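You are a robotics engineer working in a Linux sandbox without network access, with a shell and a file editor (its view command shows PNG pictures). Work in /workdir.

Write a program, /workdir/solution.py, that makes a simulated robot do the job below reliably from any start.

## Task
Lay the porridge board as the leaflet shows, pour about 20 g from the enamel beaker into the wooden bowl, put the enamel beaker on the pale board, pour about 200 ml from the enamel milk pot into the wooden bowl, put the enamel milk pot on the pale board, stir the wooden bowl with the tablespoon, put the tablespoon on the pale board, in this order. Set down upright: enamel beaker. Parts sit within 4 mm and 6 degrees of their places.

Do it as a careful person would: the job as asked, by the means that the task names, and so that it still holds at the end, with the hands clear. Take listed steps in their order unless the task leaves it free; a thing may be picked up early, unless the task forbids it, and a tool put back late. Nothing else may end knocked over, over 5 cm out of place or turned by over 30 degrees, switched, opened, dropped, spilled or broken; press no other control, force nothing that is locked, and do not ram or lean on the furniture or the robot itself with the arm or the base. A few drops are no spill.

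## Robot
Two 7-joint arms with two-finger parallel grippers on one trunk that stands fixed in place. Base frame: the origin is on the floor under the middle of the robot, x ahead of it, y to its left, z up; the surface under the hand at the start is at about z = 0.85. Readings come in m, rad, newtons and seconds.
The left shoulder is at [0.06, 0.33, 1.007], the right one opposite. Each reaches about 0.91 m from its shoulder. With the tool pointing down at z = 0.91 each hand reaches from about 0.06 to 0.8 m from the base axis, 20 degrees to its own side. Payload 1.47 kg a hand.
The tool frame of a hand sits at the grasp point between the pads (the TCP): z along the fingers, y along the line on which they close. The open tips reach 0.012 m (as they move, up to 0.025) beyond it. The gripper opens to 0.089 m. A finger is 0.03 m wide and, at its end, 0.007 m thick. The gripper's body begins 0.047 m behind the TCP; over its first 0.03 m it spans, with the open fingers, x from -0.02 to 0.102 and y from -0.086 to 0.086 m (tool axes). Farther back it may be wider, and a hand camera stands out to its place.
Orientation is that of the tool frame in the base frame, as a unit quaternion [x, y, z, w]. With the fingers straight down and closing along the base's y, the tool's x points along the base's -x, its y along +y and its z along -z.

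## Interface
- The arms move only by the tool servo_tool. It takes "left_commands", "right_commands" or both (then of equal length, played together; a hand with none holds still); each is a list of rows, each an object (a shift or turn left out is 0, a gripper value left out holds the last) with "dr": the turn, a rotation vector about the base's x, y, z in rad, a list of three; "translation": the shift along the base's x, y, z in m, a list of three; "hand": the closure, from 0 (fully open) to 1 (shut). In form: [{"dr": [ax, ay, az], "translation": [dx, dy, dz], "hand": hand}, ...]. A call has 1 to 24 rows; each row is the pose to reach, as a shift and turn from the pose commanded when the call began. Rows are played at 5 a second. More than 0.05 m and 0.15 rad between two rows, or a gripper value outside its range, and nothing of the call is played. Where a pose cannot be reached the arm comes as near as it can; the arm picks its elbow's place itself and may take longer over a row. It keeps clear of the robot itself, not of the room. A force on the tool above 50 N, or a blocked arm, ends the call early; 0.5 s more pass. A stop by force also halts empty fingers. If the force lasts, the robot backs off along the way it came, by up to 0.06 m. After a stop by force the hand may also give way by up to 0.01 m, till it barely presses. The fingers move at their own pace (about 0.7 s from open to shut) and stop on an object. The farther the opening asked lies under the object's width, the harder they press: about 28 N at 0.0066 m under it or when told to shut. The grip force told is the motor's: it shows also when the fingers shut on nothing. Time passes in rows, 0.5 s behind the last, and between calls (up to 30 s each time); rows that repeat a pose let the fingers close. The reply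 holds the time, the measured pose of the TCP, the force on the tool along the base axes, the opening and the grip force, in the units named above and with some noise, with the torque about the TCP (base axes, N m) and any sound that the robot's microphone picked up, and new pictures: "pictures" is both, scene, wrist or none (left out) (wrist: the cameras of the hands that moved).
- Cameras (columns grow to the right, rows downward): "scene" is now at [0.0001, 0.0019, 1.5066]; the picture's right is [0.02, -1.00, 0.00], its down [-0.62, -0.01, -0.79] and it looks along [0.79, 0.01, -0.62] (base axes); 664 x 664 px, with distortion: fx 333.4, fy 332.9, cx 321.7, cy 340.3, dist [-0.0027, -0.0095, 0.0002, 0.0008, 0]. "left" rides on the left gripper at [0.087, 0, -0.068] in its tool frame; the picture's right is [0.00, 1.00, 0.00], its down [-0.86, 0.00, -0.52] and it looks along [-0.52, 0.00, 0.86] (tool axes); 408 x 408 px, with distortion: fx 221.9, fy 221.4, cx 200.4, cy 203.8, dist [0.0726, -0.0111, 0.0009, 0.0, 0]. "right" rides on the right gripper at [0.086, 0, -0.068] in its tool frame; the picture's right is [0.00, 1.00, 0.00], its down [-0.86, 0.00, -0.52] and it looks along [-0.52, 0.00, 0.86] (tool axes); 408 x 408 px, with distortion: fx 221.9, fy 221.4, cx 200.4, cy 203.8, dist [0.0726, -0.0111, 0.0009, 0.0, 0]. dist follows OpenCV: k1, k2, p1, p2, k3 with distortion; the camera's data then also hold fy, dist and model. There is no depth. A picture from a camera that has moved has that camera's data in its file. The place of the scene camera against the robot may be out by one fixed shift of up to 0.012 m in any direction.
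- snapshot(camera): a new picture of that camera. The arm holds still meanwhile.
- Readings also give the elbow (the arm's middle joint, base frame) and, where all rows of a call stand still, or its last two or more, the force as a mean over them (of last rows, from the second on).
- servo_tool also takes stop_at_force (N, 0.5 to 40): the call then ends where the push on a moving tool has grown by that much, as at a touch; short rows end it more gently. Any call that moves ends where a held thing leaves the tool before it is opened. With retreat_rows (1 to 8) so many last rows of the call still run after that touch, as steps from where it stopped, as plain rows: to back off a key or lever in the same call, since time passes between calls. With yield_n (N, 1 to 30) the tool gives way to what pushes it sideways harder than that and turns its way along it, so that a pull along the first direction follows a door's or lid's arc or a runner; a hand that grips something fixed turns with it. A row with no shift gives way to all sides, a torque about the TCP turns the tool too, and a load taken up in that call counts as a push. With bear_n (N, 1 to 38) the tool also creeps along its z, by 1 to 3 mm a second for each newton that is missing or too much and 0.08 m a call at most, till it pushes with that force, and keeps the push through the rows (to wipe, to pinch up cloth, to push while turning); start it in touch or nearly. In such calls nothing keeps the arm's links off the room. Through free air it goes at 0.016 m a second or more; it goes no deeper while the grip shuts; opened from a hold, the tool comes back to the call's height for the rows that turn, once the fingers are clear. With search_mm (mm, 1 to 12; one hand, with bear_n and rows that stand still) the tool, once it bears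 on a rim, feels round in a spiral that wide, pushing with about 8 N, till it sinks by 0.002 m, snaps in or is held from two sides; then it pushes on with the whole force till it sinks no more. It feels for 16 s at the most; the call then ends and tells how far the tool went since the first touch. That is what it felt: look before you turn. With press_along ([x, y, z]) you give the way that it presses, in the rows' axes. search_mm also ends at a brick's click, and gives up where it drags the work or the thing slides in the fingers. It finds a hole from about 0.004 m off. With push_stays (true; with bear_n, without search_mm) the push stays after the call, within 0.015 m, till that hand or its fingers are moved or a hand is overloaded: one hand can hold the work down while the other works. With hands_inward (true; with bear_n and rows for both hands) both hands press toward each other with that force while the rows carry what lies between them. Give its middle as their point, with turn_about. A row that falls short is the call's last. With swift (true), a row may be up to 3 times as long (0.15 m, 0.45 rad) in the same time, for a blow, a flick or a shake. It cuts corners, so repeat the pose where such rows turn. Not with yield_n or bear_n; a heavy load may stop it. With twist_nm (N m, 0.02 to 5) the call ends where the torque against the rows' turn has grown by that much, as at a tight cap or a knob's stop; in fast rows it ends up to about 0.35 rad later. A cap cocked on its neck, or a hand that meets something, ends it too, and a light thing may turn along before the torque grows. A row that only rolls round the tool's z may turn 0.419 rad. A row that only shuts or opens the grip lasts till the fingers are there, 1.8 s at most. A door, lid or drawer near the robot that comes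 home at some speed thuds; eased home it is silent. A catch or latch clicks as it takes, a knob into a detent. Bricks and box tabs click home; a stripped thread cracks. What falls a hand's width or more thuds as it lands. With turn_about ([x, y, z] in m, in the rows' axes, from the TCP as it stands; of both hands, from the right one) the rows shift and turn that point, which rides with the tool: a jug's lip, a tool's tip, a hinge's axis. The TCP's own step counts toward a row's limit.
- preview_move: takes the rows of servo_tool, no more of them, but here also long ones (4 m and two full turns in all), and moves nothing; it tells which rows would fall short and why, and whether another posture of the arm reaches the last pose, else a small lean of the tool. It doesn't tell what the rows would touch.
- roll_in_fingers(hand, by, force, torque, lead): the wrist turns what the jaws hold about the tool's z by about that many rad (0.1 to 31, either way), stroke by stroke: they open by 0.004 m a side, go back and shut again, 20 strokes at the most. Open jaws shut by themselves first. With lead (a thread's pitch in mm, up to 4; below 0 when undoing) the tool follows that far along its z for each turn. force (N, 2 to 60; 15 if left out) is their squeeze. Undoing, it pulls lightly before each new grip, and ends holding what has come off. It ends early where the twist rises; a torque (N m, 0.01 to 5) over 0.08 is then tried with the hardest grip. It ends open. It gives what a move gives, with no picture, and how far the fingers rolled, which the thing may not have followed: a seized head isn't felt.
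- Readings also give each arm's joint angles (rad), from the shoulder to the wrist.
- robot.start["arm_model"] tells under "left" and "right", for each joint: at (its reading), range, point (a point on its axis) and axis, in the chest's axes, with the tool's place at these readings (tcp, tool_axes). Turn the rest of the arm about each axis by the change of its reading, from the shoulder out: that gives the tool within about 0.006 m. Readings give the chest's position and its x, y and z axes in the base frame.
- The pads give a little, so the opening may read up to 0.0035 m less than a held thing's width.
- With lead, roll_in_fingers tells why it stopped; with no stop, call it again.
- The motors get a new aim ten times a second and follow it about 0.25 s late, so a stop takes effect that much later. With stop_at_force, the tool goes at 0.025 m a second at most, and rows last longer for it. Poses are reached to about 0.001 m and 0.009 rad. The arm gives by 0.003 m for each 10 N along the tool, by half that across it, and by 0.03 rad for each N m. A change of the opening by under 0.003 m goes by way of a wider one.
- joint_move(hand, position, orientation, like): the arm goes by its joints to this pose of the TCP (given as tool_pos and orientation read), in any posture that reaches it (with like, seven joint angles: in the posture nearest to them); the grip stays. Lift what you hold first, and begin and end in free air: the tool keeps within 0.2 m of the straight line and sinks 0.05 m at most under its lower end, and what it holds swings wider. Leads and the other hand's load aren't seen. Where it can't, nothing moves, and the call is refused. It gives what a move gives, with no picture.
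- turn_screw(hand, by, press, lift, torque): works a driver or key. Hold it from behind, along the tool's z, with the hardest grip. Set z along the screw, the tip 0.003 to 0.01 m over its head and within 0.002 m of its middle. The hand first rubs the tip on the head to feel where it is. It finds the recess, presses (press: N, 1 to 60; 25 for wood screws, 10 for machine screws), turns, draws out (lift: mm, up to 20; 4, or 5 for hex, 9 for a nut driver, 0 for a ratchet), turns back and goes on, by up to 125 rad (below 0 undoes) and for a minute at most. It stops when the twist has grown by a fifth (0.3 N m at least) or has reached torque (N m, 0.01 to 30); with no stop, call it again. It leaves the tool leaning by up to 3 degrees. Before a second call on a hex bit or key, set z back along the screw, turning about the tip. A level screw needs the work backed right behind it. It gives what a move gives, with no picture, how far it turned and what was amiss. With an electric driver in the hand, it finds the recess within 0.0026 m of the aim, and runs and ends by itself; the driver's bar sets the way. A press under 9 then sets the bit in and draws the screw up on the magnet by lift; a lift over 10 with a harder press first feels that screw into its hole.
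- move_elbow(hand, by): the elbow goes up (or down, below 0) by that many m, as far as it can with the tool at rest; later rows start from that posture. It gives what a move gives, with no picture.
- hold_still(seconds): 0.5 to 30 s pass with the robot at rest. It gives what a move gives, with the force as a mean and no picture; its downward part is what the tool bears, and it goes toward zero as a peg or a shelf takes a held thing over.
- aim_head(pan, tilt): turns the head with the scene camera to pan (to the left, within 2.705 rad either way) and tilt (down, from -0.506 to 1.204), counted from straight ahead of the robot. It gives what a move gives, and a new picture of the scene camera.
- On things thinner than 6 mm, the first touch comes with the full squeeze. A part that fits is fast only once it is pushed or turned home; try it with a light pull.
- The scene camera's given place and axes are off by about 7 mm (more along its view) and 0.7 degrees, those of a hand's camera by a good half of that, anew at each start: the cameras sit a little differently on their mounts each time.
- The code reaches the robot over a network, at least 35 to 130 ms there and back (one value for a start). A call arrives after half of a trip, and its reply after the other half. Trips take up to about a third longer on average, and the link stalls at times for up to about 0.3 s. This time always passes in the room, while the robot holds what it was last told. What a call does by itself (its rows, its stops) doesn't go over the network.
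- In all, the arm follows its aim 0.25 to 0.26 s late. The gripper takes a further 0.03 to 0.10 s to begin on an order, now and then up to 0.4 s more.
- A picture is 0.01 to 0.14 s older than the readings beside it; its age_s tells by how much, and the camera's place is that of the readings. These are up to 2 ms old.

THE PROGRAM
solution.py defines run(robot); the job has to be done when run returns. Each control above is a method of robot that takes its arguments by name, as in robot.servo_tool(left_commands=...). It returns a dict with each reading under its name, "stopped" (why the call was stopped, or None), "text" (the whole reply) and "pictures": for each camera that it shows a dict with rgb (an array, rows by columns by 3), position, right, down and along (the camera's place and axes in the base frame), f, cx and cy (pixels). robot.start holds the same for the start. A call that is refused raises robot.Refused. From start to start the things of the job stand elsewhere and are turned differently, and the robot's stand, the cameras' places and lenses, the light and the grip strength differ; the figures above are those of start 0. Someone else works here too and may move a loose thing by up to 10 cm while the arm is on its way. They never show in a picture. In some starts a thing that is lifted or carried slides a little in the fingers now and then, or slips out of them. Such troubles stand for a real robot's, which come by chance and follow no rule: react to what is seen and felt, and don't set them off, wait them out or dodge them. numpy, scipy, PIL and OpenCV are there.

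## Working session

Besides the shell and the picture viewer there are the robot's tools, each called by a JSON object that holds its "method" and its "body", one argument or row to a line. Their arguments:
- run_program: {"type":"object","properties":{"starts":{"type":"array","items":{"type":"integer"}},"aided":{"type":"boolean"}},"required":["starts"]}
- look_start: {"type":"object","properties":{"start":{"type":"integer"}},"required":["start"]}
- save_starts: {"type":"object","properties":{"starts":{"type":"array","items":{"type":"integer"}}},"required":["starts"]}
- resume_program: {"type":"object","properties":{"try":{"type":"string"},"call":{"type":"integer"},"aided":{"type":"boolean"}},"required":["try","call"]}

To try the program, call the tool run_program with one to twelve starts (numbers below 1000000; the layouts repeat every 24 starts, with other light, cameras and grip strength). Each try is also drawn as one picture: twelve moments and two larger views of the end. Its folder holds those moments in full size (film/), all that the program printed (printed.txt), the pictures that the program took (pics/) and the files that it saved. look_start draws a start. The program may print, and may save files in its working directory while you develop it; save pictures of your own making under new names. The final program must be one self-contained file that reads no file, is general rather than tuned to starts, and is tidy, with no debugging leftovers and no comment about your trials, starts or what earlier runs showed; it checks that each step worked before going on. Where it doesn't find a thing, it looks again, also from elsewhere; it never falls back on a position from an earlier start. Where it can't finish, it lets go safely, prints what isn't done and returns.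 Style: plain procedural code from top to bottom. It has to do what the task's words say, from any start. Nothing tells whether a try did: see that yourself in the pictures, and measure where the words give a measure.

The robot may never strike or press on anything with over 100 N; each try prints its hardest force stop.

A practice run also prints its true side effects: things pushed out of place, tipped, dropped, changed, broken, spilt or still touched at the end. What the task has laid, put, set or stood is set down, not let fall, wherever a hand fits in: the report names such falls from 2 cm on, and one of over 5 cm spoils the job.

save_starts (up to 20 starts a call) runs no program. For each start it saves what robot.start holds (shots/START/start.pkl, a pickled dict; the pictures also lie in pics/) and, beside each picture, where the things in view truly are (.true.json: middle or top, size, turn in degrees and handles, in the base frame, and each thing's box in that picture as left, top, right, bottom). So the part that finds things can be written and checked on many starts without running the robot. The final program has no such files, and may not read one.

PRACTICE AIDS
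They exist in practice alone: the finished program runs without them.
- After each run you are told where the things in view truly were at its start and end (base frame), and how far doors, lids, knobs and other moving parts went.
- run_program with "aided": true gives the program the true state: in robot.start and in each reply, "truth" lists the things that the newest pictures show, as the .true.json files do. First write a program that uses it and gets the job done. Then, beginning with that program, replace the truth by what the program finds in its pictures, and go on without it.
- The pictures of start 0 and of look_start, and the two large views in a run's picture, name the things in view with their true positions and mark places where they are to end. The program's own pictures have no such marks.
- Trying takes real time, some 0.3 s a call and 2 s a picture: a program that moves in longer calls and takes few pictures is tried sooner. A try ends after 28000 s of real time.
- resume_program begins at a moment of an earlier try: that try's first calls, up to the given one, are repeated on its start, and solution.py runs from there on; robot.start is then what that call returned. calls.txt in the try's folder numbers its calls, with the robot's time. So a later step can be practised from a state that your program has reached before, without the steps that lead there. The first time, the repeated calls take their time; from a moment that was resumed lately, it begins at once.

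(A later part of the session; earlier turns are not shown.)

View /tmp/m0.png

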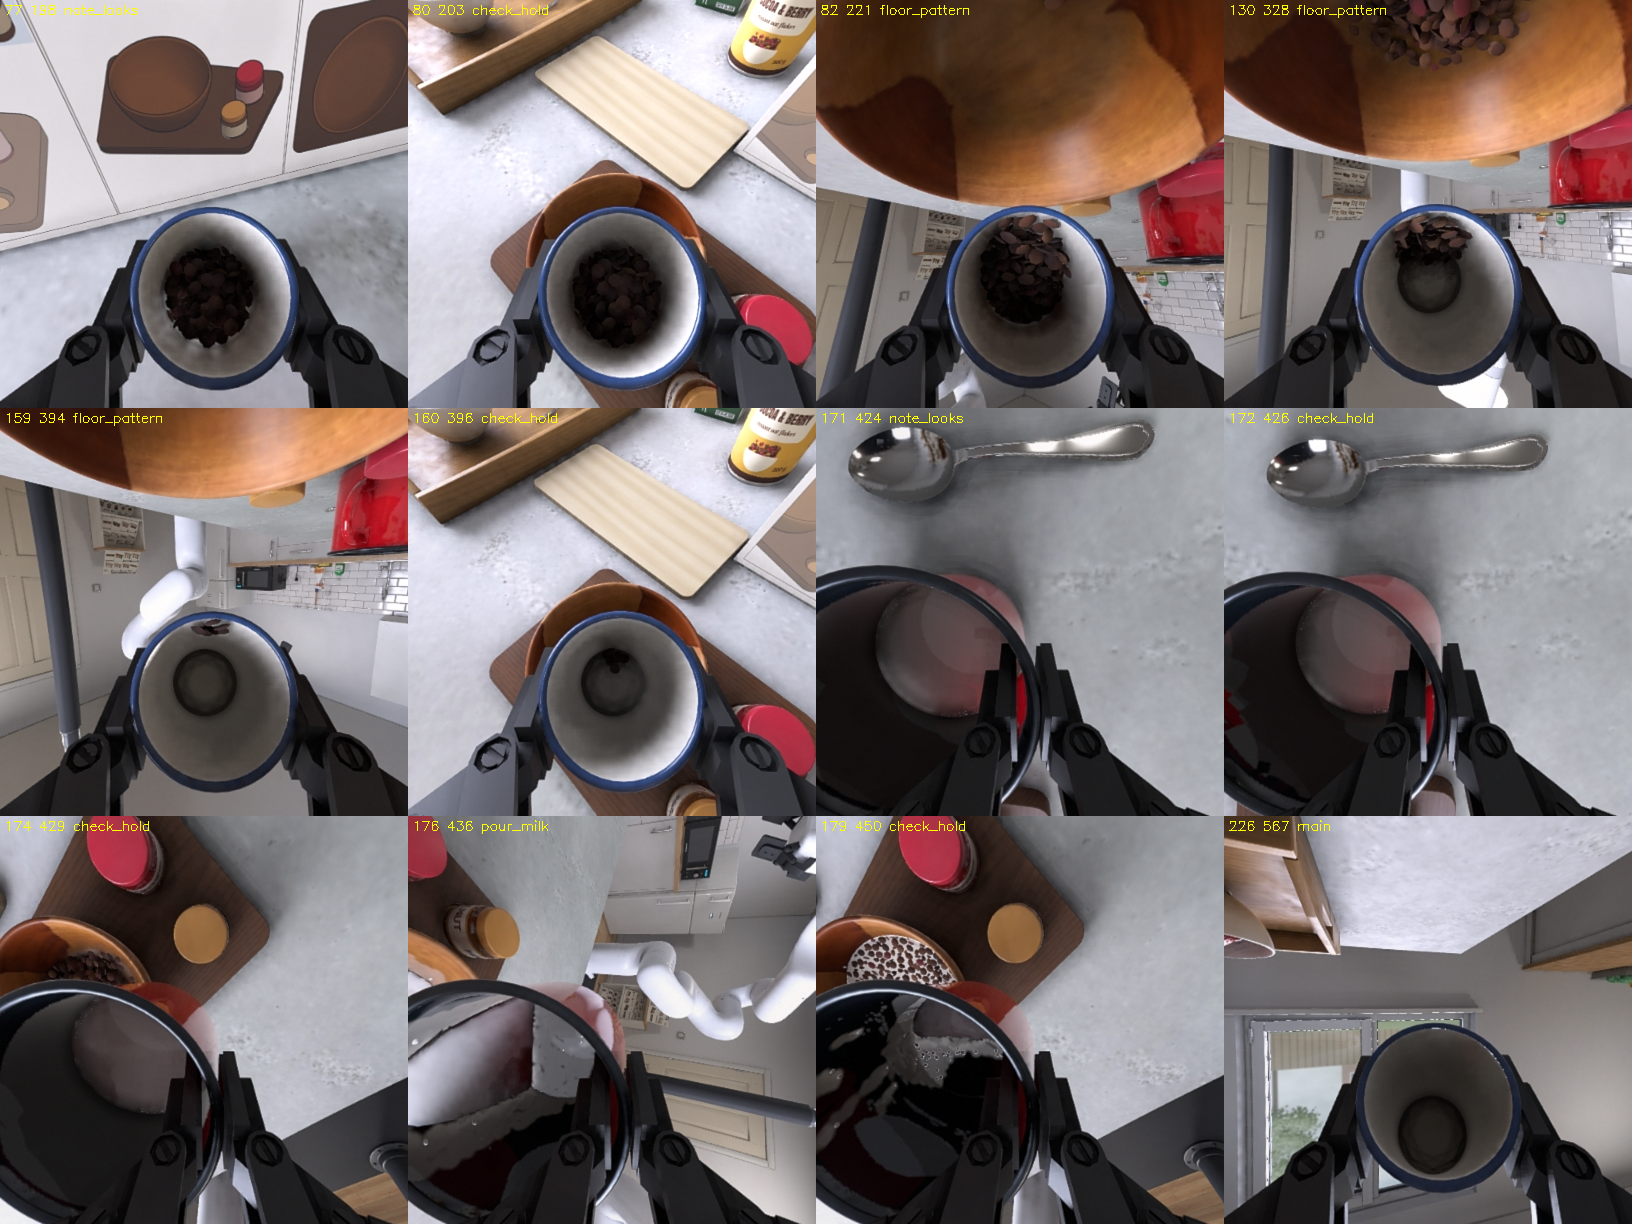

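```bash
cd /workdir; cat > /tmp/lg.sh <<'E'
grep -v "   picture\|chose .* None\|move ended.*as was asked\|rated\|there?.* scene\|^left_\|^right_\|   lean\|lot at\|weighed" /workdir/runs/$1/printed.txt | sed 's/servo_tool stopped in //; s/: the force on the tool changed by as much as was asked.*/ (touch)/; s/ cost / /; s/| err mm//; s/wooden //; s/enamel //; s/porridge //' | cut -c1-${2:-170}
E
chmod +x /tmp/lg.sh; /tmp/lg.sh 015_start9 | head -120
```

```text
['stopped', 'text', 'taken', 'truth', 'pictures']
[32 52|95]    there? board left 0.79 0.95
[32 52|95]    there? board left 0.69 0.70
[32 52|146]    there? board left 0.86 0.93
[32 52|146]    there? board left 0.74 0.69
[32 52|146]     board [0.4817 0.0329 0.85  ]  [ 0.7 -1.1 -0. ] yaw -98/-98 tilt 0.0/0
[32 52|146]     pale board [0.7236 0.2381 0.85  ]  [-3.4  0.1  0.5] yaw 94/-88 tilt 0.0/0
[32 52|146]     bowl [0.4869 0.3008 0.85  ]  [-0.1  6.8 -0.5] yaw 0/-86 tilt 0.0/0
[32 52|146]     milk pot [ 0.6292 -0.2179  0.85  ]  [-0.3 -1.5  0. ] yaw -141/-140 tilt 0.0/0
[32 52|146]     raspberry jar [0.7981 0.1245 0.861 ]  [ 2.1  6.5 -0. ] yaw 0/-174 tilt 0.0/0
[32 52|146]     hazelnut jar [0.7189 0.1298 0.861 ]  [2.9 6.8 0. ] yaw -0/85 tilt 0.0/0
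[32 52|146]     beaker [ 0.6558 -0.0909  0.85  ]  [ 0.8 -0.9 -0.5] yaw -0/88 tilt 0.0/0
[32 52|146]     tablespoon [ 0.5771 -0.3746  0.85  ]  [ 1.1 -3.6  0.5] yaw 9/9 tilt 0.0/0
[32 52|146] STEP lay the bowl on the board
[33 52|175] chose left bowl 0.39 room 0.030 arm 0.177 margin 0.65 jerk 0.12 reach 0.402 of 88
[33 52|176] chose right bowl 0.84 room 0.051 arm 0.186 margin 0.88 jerk 0.18 reach 0.592 of 81
[39 92|190] located bowl  [ 0.6  4.4 -0.5] yaw -0/-86 tilt 0.0/0
[39 92|192] chose left bowl 0.56 room 0.054 arm 0.181 margin 0.38 jerk 0.14 reach 0.569 of 85
[41 97|197]    still there? bowl 0.77 0.81  [ 0.6  4.4 -0.5] yaw -0/-86 tilt 0.0/0
[45 102|203] grasped bowl 0.0073 [ 0.0013 -0.0002 -0.0002]  [ 0.6  4.4 -0.5] yaw -0/-86 tilt 0.0/0
[48 104|208] hold bowl best 0.0 0.0000 0.72 still 0.72
[48 104|208]    width 0.0073  [ 0.1  2.5 -1.5] yaw 0/-88 tilt 0.1/1
[49 104|212] chose left bowl 0.17 room 0.053 arm 0.187 margin 1.03 jerk 0.07 reach 0.556 of 35
[51 107|218] hold bowl best 0.0 0.0000 0.71 still 0.71
[51 107|218]    width 0.0073  [ 0.1  2.7 -1. ] yaw -8/-96 tilt 0.4/1
[52 107|221] moved: pale board None  [-3.4  0.1  0.5] yaw 94/-88 tilt 0.0/0
[54 108|224] hold bowl best 0.0 0.0000 0.67 still 0.67
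[54 108|224]    width 0.0073  [ 0.5  2.9 -1.2] yaw -8/-96 tilt 0.1/1
[57 112|231]    stopped: row 8 (left hand) (touch)
[57 112|231] lowered bowl -0.0006 [ 0.0002 -0.0003] True
[65 123|249] located bowl  [ 3.   6.3 -0.5] yaw -8/-96 tilt 0.0/0
[65 123|249] in place? bowl True [-0.0414 -0.0001  0.007 ]  [ 3.   6.3 -0.5] yaw -8/-96 tilt 0.0/0 | err mm [2.4 1.3 0. ] yaw -98/-98 tilt 0.0/0
[65 123|249] STEP lay the raspberry jar on the board
[68 127|257] chose left raspberry jar 2.79 room 0.013 arm 0.091 margin 0.86 jerk 0.16 reach 0.577 of 10
[74 137|274] located raspberry jar  [ 1.6  7.2 -0. ] yaw 1/-174 tilt 0.0/0
[74 137|275] chose left raspberry jar 3.92 room 0.012 arm 0.070 margin 1.01 jerk 0.58 reach 0.576 of 10
[76 139|279]    still there? raspberry jar 0.95 0.98  [ 1.6  7.2 -0. ] yaw 1/-174 tilt 0.0/0
[80 145|287] grasped raspberry jar 0.048 [ 0.0009 -0.0005  0.0004]  [ 1.6  7.2 -0. ] yaw 1/-174 tilt 0.0/0
[83 147|293] hold raspberry jar best 0.0 0.0000 0.79 still 0.79
[83 147|293]    width 0.0480  [-0.6  0.9  1.5] yaw 0/-170 tilt 0.1/0
[84 147|297] chose left raspberry jar 3.09 room 0.002 arm 0.104 margin 1.07 jerk 0.16 reach 0.577 of 6
[86 151|306] hold raspberry jar best -1.5 0.0013 0.40 still 0.40
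[86 151|306]    width 0.0480  [ 0.1  1.9 -0. ] yaw -53/137 tilt 0.2/0
[89 153|315] hold raspberry jar best 0.0 0.0013 0.46 still 0.46
[89 153|315]    width 0.0480  [-0.4  1.1  0.5] yaw -53/136 tilt 0.3/0
[92 157|321]    stopped: row 5 (left hand) (touch)
[92 157|321] lowered raspberry jar 0.0095 [0.0004 0.0009] True
[93 160|329]    stopped: row 5 (left hand): it sank and bears again, or is held from two sides; the commanded pose is now the measured one
[93 160|329] felt time: 160.2
righ [-0.0009 -0.0007  0.0005]
[101 170|350] located raspberry jar  [6.8 3.  0. ] yaw -54/136 tilt 0.0/0
[101 170|350] in place? raspberry jar False [0.0895 0.044  0.007 ]  [6.8 3.  0. ] yaw -54/136 tilt 0.0/0 | err mm [4.1 1.6 0. ] yaw -98/-98 tilt 0.0/0
[104 175|359] chose left raspberry jar 0.41 room 0.030 arm 0.123 margin 0.79 jerk 0.15 reach 0.503 of 94
[104 175|361] chose right raspberry jar 0.38 room 0.027 arm 0.175 margin 0.76 jerk 0.12 reach 0.449 of 91
[110 187|383] located raspberry jar  [ 1.  -1.7  0. ] yaw -54/136 tilt 0.0/0
[110 187|386] chose right raspberry jar 3.26 room 0.021 arm 0.108 margin 0.43 jerk 0.67 reach 0.309 of 1
[112 193|394]    still there? raspberry jar 0.98 0.98  [ 1.  -1.7  0. ] yaw -54/136 tilt 0.0/0
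[116 199|403] grasped raspberry jar 0.0477 [-0.001   0.0003  0.0006]  [ 1.  -1.7  0. ] yaw -54/136 tilt 0.0/0
[119 200|409] hold raspberry jar best 0.0 0.0000 0.94 still 0.94
[119 200|409]    width 0.0477  [-0.6 -0.5  0.9] yaw -53/136 tilt 0.4/1
[120 200|413] chose right raspberry jar 1.39 room 0.020 arm 0.119 margin 0.54 jerk 0.42 reach 0.298 of 5
[122 203|419] hold raspberry jar best 0.0 0.0013 0.87 still 0.87
[122 203|419]    width 0.0477  [-0.9 -0.3  0.3] yaw -68/122 tilt 0.1/0
[125 204|427] hold raspberry jar best 0.0 0.0000 0.92 still 0.92
[125 204|427]    width 0.0477  [-0.7 -0.7  0.3] yaw -68/122 tilt 0.2/0
[128 208|432]    stopped: row 4 (right hand) (touch)
[128 208|432] lowered raspberry jar 0.0088 [-0.0002 -0.    ] True
[129 212|442]    stopped: row 5 (right hand): it sank and bears again, or is held from two sides; the commanded pose is now the measured one
[129 212|442] felt time: 212.4
righ [0.0004 0.0005 0.0007]
[137 222|461] located raspberry jar  [ 0.1 -1.2 -0. ] yaw -67/122 tilt 0.0/0
[137 222|461] in place? raspberry jar True [0.0918 0.0435 0.007 ]  [ 0.1 -1.2 -0. ] yaw -67/122 tilt 0.0/0 | err mm [-1.3 -2.3  0. ] yaw -98/-98 tilt 0.0/0
[137 222|461] STEP lay the hazelnut jar on the board
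[140 229|473] chose left hazelnut jar 0.65 room 0.028 arm 0.143 margin 0.89 jerk 0.27 reach 0.587 of 61
[140 229|474] chose right hazelnut jar 2.25 room 0.024 arm 0.048 margin 0.37 jerk 0.24 reach 0.599 of 46
[146 241|491] located hazelnut jar  [1.5 6.3 0. ] yaw 0/85 tilt 0.0/0
[146 241|493] chose left hazelnut jar 1.31 room 0.023 arm 0.150 margin 0.33 jerk 0.29 reach 0.497 of 7
[148 244|498]    still there? hazelnut jar 0.90 0.97  [1.5 6.3 0. ] yaw 0/85 tilt 0.0/0
[152 251|506] grasped hazelnut jar 0.0473 [ 0.0001 -0.0001  0.001 ]  [1.5 6.3 0. ] yaw 0/85 tilt 0.0/0
[155 252|511] hold hazelnut jar best 0.0 0.0000 0.89 still 0.89
[155 252|511]    width 0.0473  [-0.7  0.   0.8] yaw -0/85 tilt 0.4/1
[156 252|515] chose left hazelnut jar 1.27 room 0.023 arm 0.158 margin 0.32 jerk 0.33 reach 0.497 of 6
[158 257|524] hold hazelnut jar best 1.5 0.0000 0.64 still 0.64
[158 257|524]    width 0.0473  [-0.4  0.6  1.2] yaw 22/107 tilt 0.2/0
[161 259|532] hold hazelnut jar best 0.0 0.0000 0.72 still 0.72
[161 259|532]    width 0.0473  [-0.3 -0.   1.3] yaw 22/107 tilt 0.1/0
[164 263|539]    stopped: row 8 (left hand) (touch)
[164 263|539] lowered hazelnut jar 0.0010 [ 0.0004 -0.0005] True
[172 271|554] located hazelnut jar  [-1.   9.2  9. ] yaw 21/106 tilt 0.0/0
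[172 271|554] in place? hazelnut jar False [ 0.084 -0.046  0.016]  [-1.   9.2  9. ] yaw 21/106 tilt 0.0/0 | err mm [ 1.5 -0.2  0. ] yaw -98/-98 tilt 0.0/0
[175 277|566] chose left hazelnut jar 0.72 room 0.024 arm 0.166 margin 0.79 jerk 0.15 reach 0.503 of 86
[175 277|568] chose right hazelnut jar 0.51 room 0.024 arm 0.167 margin 0.66 jerk 0.20 reach 0.379 of 93
[181 290|588] located hazelnut jar  [ 0.9 -1.   0. ] yaw 21/106 tilt 0.0/0
[181 290|590] chose right hazelnut jar 1.10 room 0.020 arm 0.164 margin 0.63 jerk 0.26 reach 0.320 of 31
[183 294|596]    still there? hazelnut jar 0.97 0.98  [ 0.9 -1.   0. ] yaw 21/106 tilt 0.0/0
[187 300|603] grasped hazelnut jar 0.0473 [-0.0001 -0.0003 -0.0002]  [ 0.9 -1.   0. ] yaw 21/106 tilt 0.0/0
[190 302|608] hold hazelnut jar best 0.0 0.0000 0.84 still 0.84
[190 302|608]    width 0.0473  [ 0.8  0.6 -0.5] yaw 21/106 tilt 0.3/1
[191 302|612] chose right hazelnut jar 0.82 room 0.019 arm 0.162 margin 0.72 jerk 0.18 reach 0.302 of 9
[193 304|617] hold hazelnut jar best -1.5 0.0000 0.79 still 0.79
[193 304|617]    width 0.0473  [ 0.5 -0.3 -0.2] yaw 22/106 tilt 0.1/0
[196 306|624] hold hazelnut jar best 1.5 0.0013 0.79 still 0.79
[196 306|624]    width 0.0473  [ 0.2  0.3 -0.3] yaw 22/107 tilt 0.3/0
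[199 309|631]    stopped: row 6 (right hand) (touch)
[199 309|631] lowered hazelnut jar 0.0064 [0.0002 0.0009] True
[200 327|675] felt time: 326.8
rig [ 0.0002 -0.     -0.0001]
[208 336|693] located hazelnut jar  [ 0.6 -1.  -0. ] yaw 19/106 tilt 0.0/0
[208 336|693] in place? hazelnut jar True [ 0.0926 -0.0422  0.007 ]  [ 0.6 -1.  -0. ] yaw 19/106 tilt 0.0/0 | err mm [ 0.3 -1.5  0. ] yaw -99/-99 tilt 0.0/0
[208 336|693] STEP pour 20 g from the beaker
[217 350|717] located bowl  [ 1.7  6.3 -0.5] yaw -8/-96 tilt 0.0/0
[217 350|717] in place? bowl True [-0.0412 -0.0008  0.007 ]  [ 1.7  6.3 -0.5] yaw -8/-96 tilt 0.0/0 | err mm [1.2 1.4 0. ] yaw -99/-99 tilt 0.0/0
[225 364|740] located hazelnut jar  [ 0.1 -1.1  0. ] yaw 19/106 tilt 0.0/0
[225 364|740] in place? hazelnut jar True [ 0.0927 -0.0423  0.007 ]  [ 0.1 -1.1  0. ] yaw 19/106 tilt 0.0/0 | err mm [-0.1 -1.5  0. ] yaw -99/-99 tilt 0.0/0
[228 371|753] chose left beaker 1.99 room 0.020 arm 0.064 margin 0.72 jerk 0.25 reach 0.578 of 43
[234 385|774] located beaker  [ 2.9  6.7 -0.5] yaw 0/88 tilt 0.0/0
[234 385|776] chose left beaker 2.49 room 0.019 arm 0.095 margin 0.96 jerk 0.34 reach 0.594 of 12
[236 388|782]    still there? beaker 0.91 0.98  [ 2.9  6.7 -0.5] yaw 0/88 tilt 0.0/0
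[240 394|793] grasped beaker 0.0546 [ 0.0005 -0.0005  0.0005]  [ 2.9  6.7 -0.5] yaw 0/88 tilt 0.0/0
[243 396|798] hold beaker best 1.5 0.0000 0.88 still 0.88
```

```bash
cd /workdir; wc -l dev/*.py; cat dev/p1_head.py dev/p2_motion.py
```

```text
    84 dev/base.py
    15 dev/data.py
    64 dev/dbg.py
    34 dev/e1.py
    30 dev/e2.py
    46 dev/e3.py
    82 dev/e4.py
    18 dev/e5.py
    30 dev/e6.py
    31 dev/e7.py
    27 dev/e8.py
    69 dev/mock.py
    55 dev/off.py
   128 dev/p1_head.py
   101 dev/p2_motion.py
   185 dev/p3_plan.py
   374 dev/p4_see.py
   157 dev/p5_find.py
   154 dev/p6_look.py
   307 dev/p7_handle.py
   321 dev/p8_steps.py
    16 dev/sheet.py
    92 dev/vis.py
    18 dev/x_dump.py
     7 dev/x_nopour.py
  2445 total
"""Lay the porridge board, pour from the beaker and the milk pot, stir, and clear the tools away."""
import cv2
import numpy as np
from scipy.spatial.transform import Rotation

TABLE = 0.85
UP = np.array([0.0, 0.0, 1.0])
HANDS = ("left", "right")
SIDE = {"left": 1.0, "right": -1.0}
OPEN = 0.089
CAMERA = (0.087, 0.0, -0.068)
GRAM = 0.00981
# Joint angles with the elbow up and the hand high beside the work, out of the head camera's view.
RESTING = np.array([-0.45, -0.9, 0.0, 2.2, 0.0, 1.5, -0.45])

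BOARD, PALE = "porridge board", "pale board"
BOWL, BEAKER, POT, SPOON = "wooden bowl", "enamel beaker", "enamel milk pot", "tablespoon"
RASPBERRY, HAZELNUT = "raspberry jar", "hazelnut jar"
JARS = (RASPBERRY, HAZELNUT)
NAMES = (BOARD, PALE, BOWL, POT, RASPBERRY, HAZELNUT, BEAKER, SPOON)

# Length, width, thickness and corner radius of the two boards.
SLAB = {BOARD: (0.28, 0.19, 0.016, 0.019), PALE: (0.32, 0.15, 0.011, 0.01)}
# The leaflet's parts in their order, each with the middle of its recess in the board's frame.
RECESS = {BOWL: (-0.04, 0.0, 0.007), RASPBERRY: (0.092, 0.042, 0.007), HAZELNUT: (0.092, -0.042, 0.007)}
# Outer wall of each round thing as (radius, height), from the foot to the top.
JAR_WALL = ((0.022, 0.0), (0.024, 0.003), (0.024, 0.034), (0.0225, 0.052))
WALL = {
    BOWL: ((0.038, 0.0), (0.051, 0.01), (0.063, 0.025), (0.0717, 0.04), (0.076, 0.055), (0.0757, 0.063)),
    BEAKER: ((0.0228, 0.0), (0.027, 0.08), (0.0283, 0.0845)),
    POT: ((0.046, 0.0), (0.051, 0.006), (0.052, 0.094), (0.055, 0.0985)),
    RASPBERRY: JAR_WALL,
    HAZELNUT: JAR_WALL,
}

WORKTOP = ((0.22, -0.55), (0.84, 0.55))
# Likeness in the pictures from which a thing may be there, and from which it surely is.
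LIKE_ENOUGH = 0.55
SURE = {name: 0.65 if name == SPOON else 0.72 for name in NAMES}
# Likeness in the head's picture under which a thing may have left its place.
LIKE_STILL = {name: 0.4 if name in (BEAKER, SPOON) else 0.8 if name == BOARD else 0.6 for name in NAMES}

state = {}
things = {}


class Trouble(Exception):
    """A step cannot be finished."""


class Slipped(Trouble):
    """A held thing is lost or cannot go on; it may be taken afresh."""


# ---------------------------------------------------------------- geometry


def shift(x, y=None, z=None):
    """Pose of a pure shift, from a vector or from three numbers."""
    pose = np.eye(4)
    pose[:3, 3] = x if y is None else (x, y, z)
    return pose


def turn(x, y=None, z=None):
    """Pose of a pure turn, from a rotation vector or from its three parts."""
    pose = np.eye(4)
    pose[:3, :3] = cv2.Rodrigues(np.array(x if y is None else (x, y, z), float))[0]
    return pose


def turn_between(a, b):
    """Rotation vectors, in the base frame, that take poses a to poses b."""
    matrix = b[..., :3, :3] @ np.swapaxes(a[..., :3, :3], -1, -2)
    return Rotation.from_matrix(matrix.reshape(-1, 3, 3)).as_rotvec().reshape(matrix.shape[:-1])


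def moved(pose, points):
    return np.asarray(points) @ np.swapaxes(pose[..., :3, :3], -1, -2) + pose[..., None, :3, 3]


def standing(x, y, z, yaw=0.0):
    return shift(x, y, z) @ turn(0, 0, yaw)


def yaw_of(pose):
    return np.arctan2(pose[1, 0], pose[0, 0])


def tilt_of(pose):
    return np.arccos(np.clip(pose[2, 2], -1, 1))


def apart(a, b):
    return np.linalg.norm(a[:2, 3] - b[:2, 3])


def pointing(yaw, lean=0.0):
    """Tool turned down, its camera toward yaw and its fingers leaning that way."""
    return turn(0, 0, yaw) @ turn(0, -lean, 0) @ turn(np.pi, 0, 0)


def degrees(*values):
    return np.radians(np.hstack(values))


def ring(radius, z, count=48):
    angle = np.arange(count) * 2 * np.pi / count
    return np.c_[radius * np.cos(angle), radius * np.sin(angle), np.full(count, z)]


def between(ways, step, swing):
    """Poses along each way (ways: n x waypoints x 4 x 4), without its first, and the leg of each."""
    poses, legs = [], []
    for leg in range(ways.shape[1] - 1):
        a, b = ways[:, leg], ways[:, leg + 1]
        line, twist = b[:, :3, 3] - a[:, :3, 3], turn_between(a, b)
        length = max(np.linalg.norm(line, axis=1).max() / step, np.linalg.norm(twist, axis=1).max() / swing)
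        count = max(1, int(np.ceil(length)))
        for part in np.arange(1, count + 1) / count:
            pose = a.copy()
            pose[:, :3, :3] = Rotation.from_rotvec(twist * part).as_matrix() @ a[:, :3, :3]
            pose[:, :3, 3] += line * part
            poses.append(pose)
            legs.append(leg)
    return np.stack(poses, 1), np.array(legs)


# ---------------------------------------------------------------- readings and moves


def call(control, **arguments):
    state["reading"] = getattr(state["robot"], control)(**arguments)
    return state["reading"]


def read(hand, what):
    return np.array(state["reading"][f"{hand}_{what}"])


def other(hand):
    return HANDS[hand == "left"]


def tool(hand):
    pose = shift(read(hand, "tool_pos"))
    pose[:3, :3] = Rotation.from_quat(read(hand, "orientation")).as_matrix()
    return pose


def closure(width):
    return float(np.clip(1 - width / OPEN, 0, 1))


def move(hand, way, step=0.04, swing=0.13, width=None, **options):
    """Lead the tool through the poses of way; tell whether it came to the last one."""
    poses = between(np.array([[tool(hand), *way]]), step, swing)[0][0]
    for first in range(0, len(poses), 24):
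        begin = tool(hand)
        part = poses[first:first + 24]
        rows = [{"translation": (p[:3, 3] - begin[:3, 3]).tolist(), "dr": turn_between(begin, p).tolist()} for p in part]
        if width is not None:
            rows[0]["hand"] = closure(width)
        reply = call("servo_tool", **{f"{hand}_commands": rows}, **options)
        end = tool(hand)
        off = np.linalg.norm(end[:3, 3] - part[-1, :3, 3]) + 0.1 * np.linalg.norm(turn_between(end, part[-1]))
        if reply["stopped"] or off > 0.009:
            debug("move ended", hand, reply["stopped"], off, read(hand, "joint angles"))
            return False
    return True


def set_fingers(hand, width):
    call("servo_tool", **{f"{hand}_commands": [{"hand": closure(width)}] * 2})
    return float(read(hand, "width"))


def weigh(hand, seconds):
    """Grams that hang on the tool, as a mean over so many seconds."""
    count = int(np.ceil(seconds / 30))
    forces = [call("hold_still", seconds=seconds / count)[f"{hand}_mean force"][2] for _ in range(count)]
    return -float(np.mean(forces)) / GRAM


# ---------------------------------------------------------------- arm model


def chain(hand, joints):
    """Tool poses, and a point on and the direction of each joint's axis, for n x 7 joint angles."""
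    model = state["arms"][hand]
    link = np.tile(state["chest"], (len(joints), 1, 1))
    points, axes = [], []
    for index in range(7):
        point, axis = np.array(model["point"][index]), np.array(model["axis"][index])
        axis /= np.linalg.norm(axis)
        points.append(link[:, :3, :3] @ point + link[:, :3, 3])
        axes.append(link[:, :3, :3] @ axis)
        cross = np.cross(np.eye(3), axis)
        angle = (joints[:, index] - model["at"][index])[:, None, None]
        joint = np.tile(np.eye(4), (len(joints), 1, 1))
        joint[:, :3, :3] += np.sin(angle) * cross + (1 - np.cos(angle)) * (cross @ cross)
        joint[:, :3, 3] = point - joint[:, :3, :3] @ point
        link = link @ joint
    end = shift(model["tcp"])
    end[:3, :3] = np.transpose(model["tool_axes"])
    return link @ end, np.stack(points, 1), np.stack(axes, 1)


def follow(hand, joints, poses):
    """Joint angles, misses and joint places as the arm follows n x k poses with the least joint motion."""
    low, high = np.transpose(state["arms"][hand]["range"])
    joints = np.tile(joints, (len(poses), 1))
    trail, misses, places = [], [], []
    for goal in np.swapaxes(poses, 0, 1):
        for attempt in range(4):
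            pose, points, axes = chain(hand, joints)
            twist = 0.5 * np.cross(pose[:, :3, :3], goal[:, :3, :3], axis=1).sum(2)
            error = np.c_[goal[:, :3, 3] - pose[:, :3, 3], 0.3 * twist]
            if attempt < 3:
                lever = np.concatenate([np.cross(axes, pose[:, None, :3, 3] - points), 0.3 * axes], 2)
                normal = np.swapaxes(lever, 1, 2) @ lever + 1e-4 * np.eye(6)
                change = (lever @ np.linalg.solve(normal, error[..., None]))[..., 0]
                joints = np.clip(joints + np.clip(change, -0.3, 0.3), low, high)
        trail.append(joints)
        misses.append(np.linalg.norm(error, axis=1))
        places.append(points)
    return np.stack(trail, 1), np.stack(misses, 1), np.stack(places, 1)
```

```bash
cd /workdir; cat dev/p3_plan.py; cat dev/build.sh; cat /tmp/lg.sh
```

```text
# ---------------------------------------------------------------- room to move


def block(pose, low, high):
    """A box between two corners in the frame of pose, as its inverse middle pose and half sizes."""
    low, high = np.array(low), np.array(high)
    return np.linalg.inv(pose @ shift((low + high) / 2)), (high - low) / 2


def note_surroundings():
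    """Keep clear of the tray, the stores, the leaflet, the hot plate and the trivet round the pale board."""
    origin = shift(*things[PALE][:2, 3], TABLE)
    state["surroundings"] = [
        block(origin, (-0.24, 0.18, 0), (0.3, 0.6, 0.065)),
        block(origin, (0.17, -0.2, 0), (0.6, 0.8, 0.6)),
        block(origin @ shift(0.03, 0, 0) @ turn(0, 0.25, 0), (0, -0.61, 0), (0.3, -0.17, 0.3)),
        block(origin, (0.09, -1.1, 0), (0.5, -0.6, 0.1)),
        block(origin, (-0.23, -1.1, 0), (-0.01, -0.67, 0.022)),
    ]


def beyond(excess):
    """Distance from a box, given by how much each coordinate exceeds its half size."""
    return np.linalg.norm(np.maximum(excess, 0), axis=-1) + np.minimum(excess.max(-1), 0)


def gap_to_block(points, inverse, half):
    return beyond(np.abs(points @ inverse[:3, :3].T + inverse[:3, 3]) - half)


def gap_to_thing(points, name):
    pose = things[name]
    if name in SLAB:
        length, width, height, _ = SLAB[name]
        return gap_to_block(points, *block(pose, (-length / 2, -width / 2, 0), (length / 2, width / 2, height)))
    if name == SPOON:
        return gap_to_block(points, *block(pose, (-0.1, -0.018, 0), (0.1, 0.018, 0.018)))
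    local = (points - pose[:3, 3]) @ pose[:3, :3]
    section = np.stack([np.hypot(local[..., 0], local[..., 1]), local[..., 2]], -1)
    wall = np.array(WALL[name])
    if name == BOWL:
        gaps = []
        for a, b in zip(np.r_[[[0, 0]], wall[:-1]], wall):
            along = np.clip((section - a) @ (b - a) / ((b - a) @ (b - a)), 0, 1)
            gaps.append(np.linalg.norm(section - a - along[..., None] * (b - a), axis=-1))
        return np.min(gaps, 0) - 0.002
    radius, height = wall.max(0)
    gap = beyond(np.abs(section - (0, height / 2)) - (radius, height / 2))
    if name == POT:
        gap = np.minimum(gap, gap_to_block(points, *block(pose, (0.05, -0.005, 0.035), (0.095, 0.005, 0.095))))
    return gap


def gap_to_tall(points, without):
    gaps = [np.ones(points.shape[:-1])] + [gap_to_block(points, *box) for box in state["surroundings"]]
    gaps += [gap_to_thing(points, name) for name in things if name != without and name not in SLAB]
    return np.min(gaps, 0)


def gap_to_flat(points):
    return np.min([points[..., 2] - TABLE] + [gap_to_thing(points, name) for name in SLAB if name in things], 0)


def tip_reach(width):
    """How far the finger tips stand beyond the TCP at this opening."""
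    return np.sqrt(0.055 ** 2 - (width / 2 - 0.009) ** 2) - 0.03


def gripper_balls(width):
    """Balls (x, y, z, radius) in the tool frame that cover the fingers, the body and the camera."""
    finger = [(0.0115, 0.0035, 0.0035, 0.0035), (0.01, 0.005, 0.018, 0.005), (0.008, 0.008, 0.034, 0.008),
              (0.003, 0.016, 0.048, 0.014), (0.003, 0.026, 0.061, 0.017)]
    balls = [(front * x, side * (width / 2 + y), tip_reach(width) - back, radius)
             for x, y, back, radius in finger for side in (-1, 1) for front in (-1, 1)]
    for side in (-1, 1):
        balls += [(0, side * 0.045, -0.08, 0.024), (0, side * 0.018, -0.068, 0.022), (0, side * 0.02, -0.115, 0.044)]
    balls += [(0, 0, -0.16, 0.048), (0, 0, -0.21, 0.05), (0, 0, -0.26, 0.055)]
    return np.array(balls + [(0.085, 0, -0.066, 0.026), (0.066, 0, -0.105, 0.018)])


def skin(name):
    """Points on a thing's surface, in its own frame."""
    if name == SPOON:
        return np.array([(x, y, 0.008) for x, y in ((-0.1, 0), (-0.05, 0), (0, 0), (0.065, 0.02), (0.065, -0.02), (0.1, 0))])
    radii, heights = np.transpose(WALL[name])
    levels = np.linspace(0, heights[-1], 3)
    points = [ring(np.interp(z, heights, radii), z, 8 if name in JARS else 14) for z in levels]
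    if name == POT:
        points.append([(0.075, 0, 0.04), (0.095, 0, 0.065), (0.075, 0, 0.092)])
    return np.concatenate(points)


def clearance(poses, width, name, grips, held):
    """Room round the gripper and its load (grips: its pose in the tool, at the poses marked held) at each pose."""
    balls = gripper_balls(width)
    points = moved(poses, balls[:, :3])
    room = (gap_to_tall(points, name) - balls[:, 3]).min(2)
    floor = (gap_to_flat(points) - balls[:, 3] * np.where(balls[:, 3] > 0.02, 1.15, 1)).min((1, 2))
    if held.any():
        load = moved(poses[:, held] @ grips[:, None], skin(name))
        room[:, held] = np.minimum(room[:, held], gap_to_tall(load, name).min(2) + 0.004)
    return np.where(floor[:, None] < -0.0005, -1.0, room)


def crowding(room):
    """Cost of the tight spots along each way."""
    lack = np.maximum(0.025 - room, 0)
    return 70 * lack.max(1) + 150 * lack.mean(1)


def stretch(hand, poses):
    """Least distance from the shoulder to the wrist that each pose calls for."""
    model = state["arms"][hand]
    shoulder = moved(state["chest"], [model["point"][0]])[0]
    local = ((shoulder - poses[..., :3, 3])[..., None, :] @ poses[..., :3, :3])[..., 0, :]
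    return np.hypot(np.hypot(local[..., 0], local[..., 1]) - 0.076, local[..., 2] + 0.247)


def choose(hand, ways, costs, width, name=None, grips=None, held=(), travel=(), least=0.004):
    """Index and cost of the best of the ways that the arm can follow with room to spare, or None.

    held lists the waypoints that are approached with the thing in the fingers, travel those that are
    approached with more room to spare.
    """
    joints = read(hand, "joint angles")
    ways, costs = np.asarray(ways), np.array(costs, float)
    grips = np.broadcast_to(np.eye(4) if grips is None else grips, (len(ways), 4, 4))
    reach = stretch(hand, ways).max(1)
    costs += 30 * np.maximum(reach - 0.6, 0)
    order = np.argsort(costs)
    order = order[reach[order] < 0.641]
    low, high = np.transpose(state["arms"][hand]["range"])
    begin = chain(hand, joints[None])[0]
    for first in range(0, min(len(order), 4000), 800):
        group = order[first:first + 800]
        room = clearance(ways[group], width, name, grips[group], np.isin(np.arange(ways.shape[1]), held))
        ranked = np.argsort(costs[group] + crowding(room))
        group = group[ranked[room[ranked].min(1) > least]]
        for batch in np.array_split(group, 1 + len(group) // 100)[:3]:
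            if not len(batch):
                continue
            poses, legs = between(np.concatenate([np.tile(begin, (len(batch), 1, 1, 1)), ways[batch]], 1), 0.03, 0.15)
            trail, misses, places = follow(hand, joints, poses)
            room = clearance(poses, width, name, grips[batch], np.isin(legs, held)) - 0.012 * np.isin(legs, travel)
            forearm = np.stack([places[:, :, 3] * part + places[:, :, 5] * (1 - part) for part in (0, 0.33, 0.67, 1)], 2)
            arm_room = np.minimum(gap_to_tall(forearm, None), forearm[..., 2] - TABLE).min((1, 2)) - 0.065
            margin = np.minimum(trail - low, high - trail).min((1, 2))
            motion = np.linalg.norm(np.diff(trail, axis=1), axis=2)
            total = (costs[batch] + crowding(room) + 3 * np.maximum(0.4 - margin, 0)
                     + 0.1 * motion.sum(1) + 3 * np.maximum(motion.max(1, initial=0) - 0.3, 0)
                     + 8 * np.maximum(0.12 - arm_room, 0))
            good = (misses.max(1) < 0.0015) & (room.min(1) > least) & (arm_room > 0.02) & (margin > 0.07)
            if good.any():
                best = np.argmin(np.where(good, total, np.inf))
                debug("chose", hand, name, "cost %.2f room %.3f arm %.3f margin %.2f jerk %.2f reach %.3f of %d" % (
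                    total[best], room[best].min(), arm_room[best], margin[best], motion[best].max(initial=0), reach[batch[best]], good.sum()))
                return batch[best], total[best]
    debug("no way", hand, name, len(ways), len(order))
    return None


def rest(hand):
    """Raise the hand, draw it back, and put the arm into its resting posture."""
    if np.abs(read(hand, "joint angles") - RESTING).max() < 0.15:
        return
    goal, pose = chain(hand, RESTING[None])[0][0], tool(hand)
    if pose[0, 3] > 0.45 or pose[2, 3] < 1.08:
        ways, costs = [], []
        level = pointing(bearing(hand, pose[:3, 3]), 0.5)
        for rise in (0.1, 0.03):
            for x, aside, part in np.reshape(np.meshgrid((0.42, 0.5), (0.0, 0.3, 0.7), (0.0, 0.4, 1.0)), (3, -1)).T:
                back = turn(part * turn_between(pose, level)) @ pose
                back[:3, 3] = (min(pose[0, 3], x), (1 - aside) * pose[1, 3] + aside * goal[1, 3], max(pose[2, 3], 1.1))
                ways.append([shift(np.clip(1.05 - pose[2, 3], 0, rise) * UP) @ pose, back])
                costs.append(5 * x + 0.5 * part - 3 * rise)
        best = choose(hand, ways, costs, float(read(hand, "width")), least=-0.005)
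        move(hand, ways[best[0]] if best else [shift(max(1.1 - pose[2, 3], 0) * UP) @ pose])
    try:
        call("joint_move", hand=hand, position=goal[:3, 3].tolist(),
             orientation=Rotation.from_matrix(goal[:3, :3]).as_quat().tolist(), like=RESTING.tolist())
    except state["robot"].Refused as refusal:
        debug("refused", refusal)
        move(hand, [goal])


#!/bin/bash
# build.sh [extra files]: development build
cd /workdir/dev; cat p1_head.py p2_motion.py p3_plan.py p4_see.py p5_find.py p6_look.py p7_handle.py p8_steps.py dbg.py "$@" > ../solution.py; python3 -m py_compile ../solution.py && echo built
grep -v "   picture\|chose .* None\|move ended.*as was asked\|rated\|there?.* scene\|^left_\|^right_\|   lean\|lot at\|weighed" /workdir/runs/$1/printed.txt | sed 's/servo_tool stopped in //; s/: the force on the tool changed by as much as was asked.*/ (touch)/; s/ cost / /; s/| err mm//; s/wooden //; s/enamel //; s/porridge //' | cut -c1-${2:-170}
```

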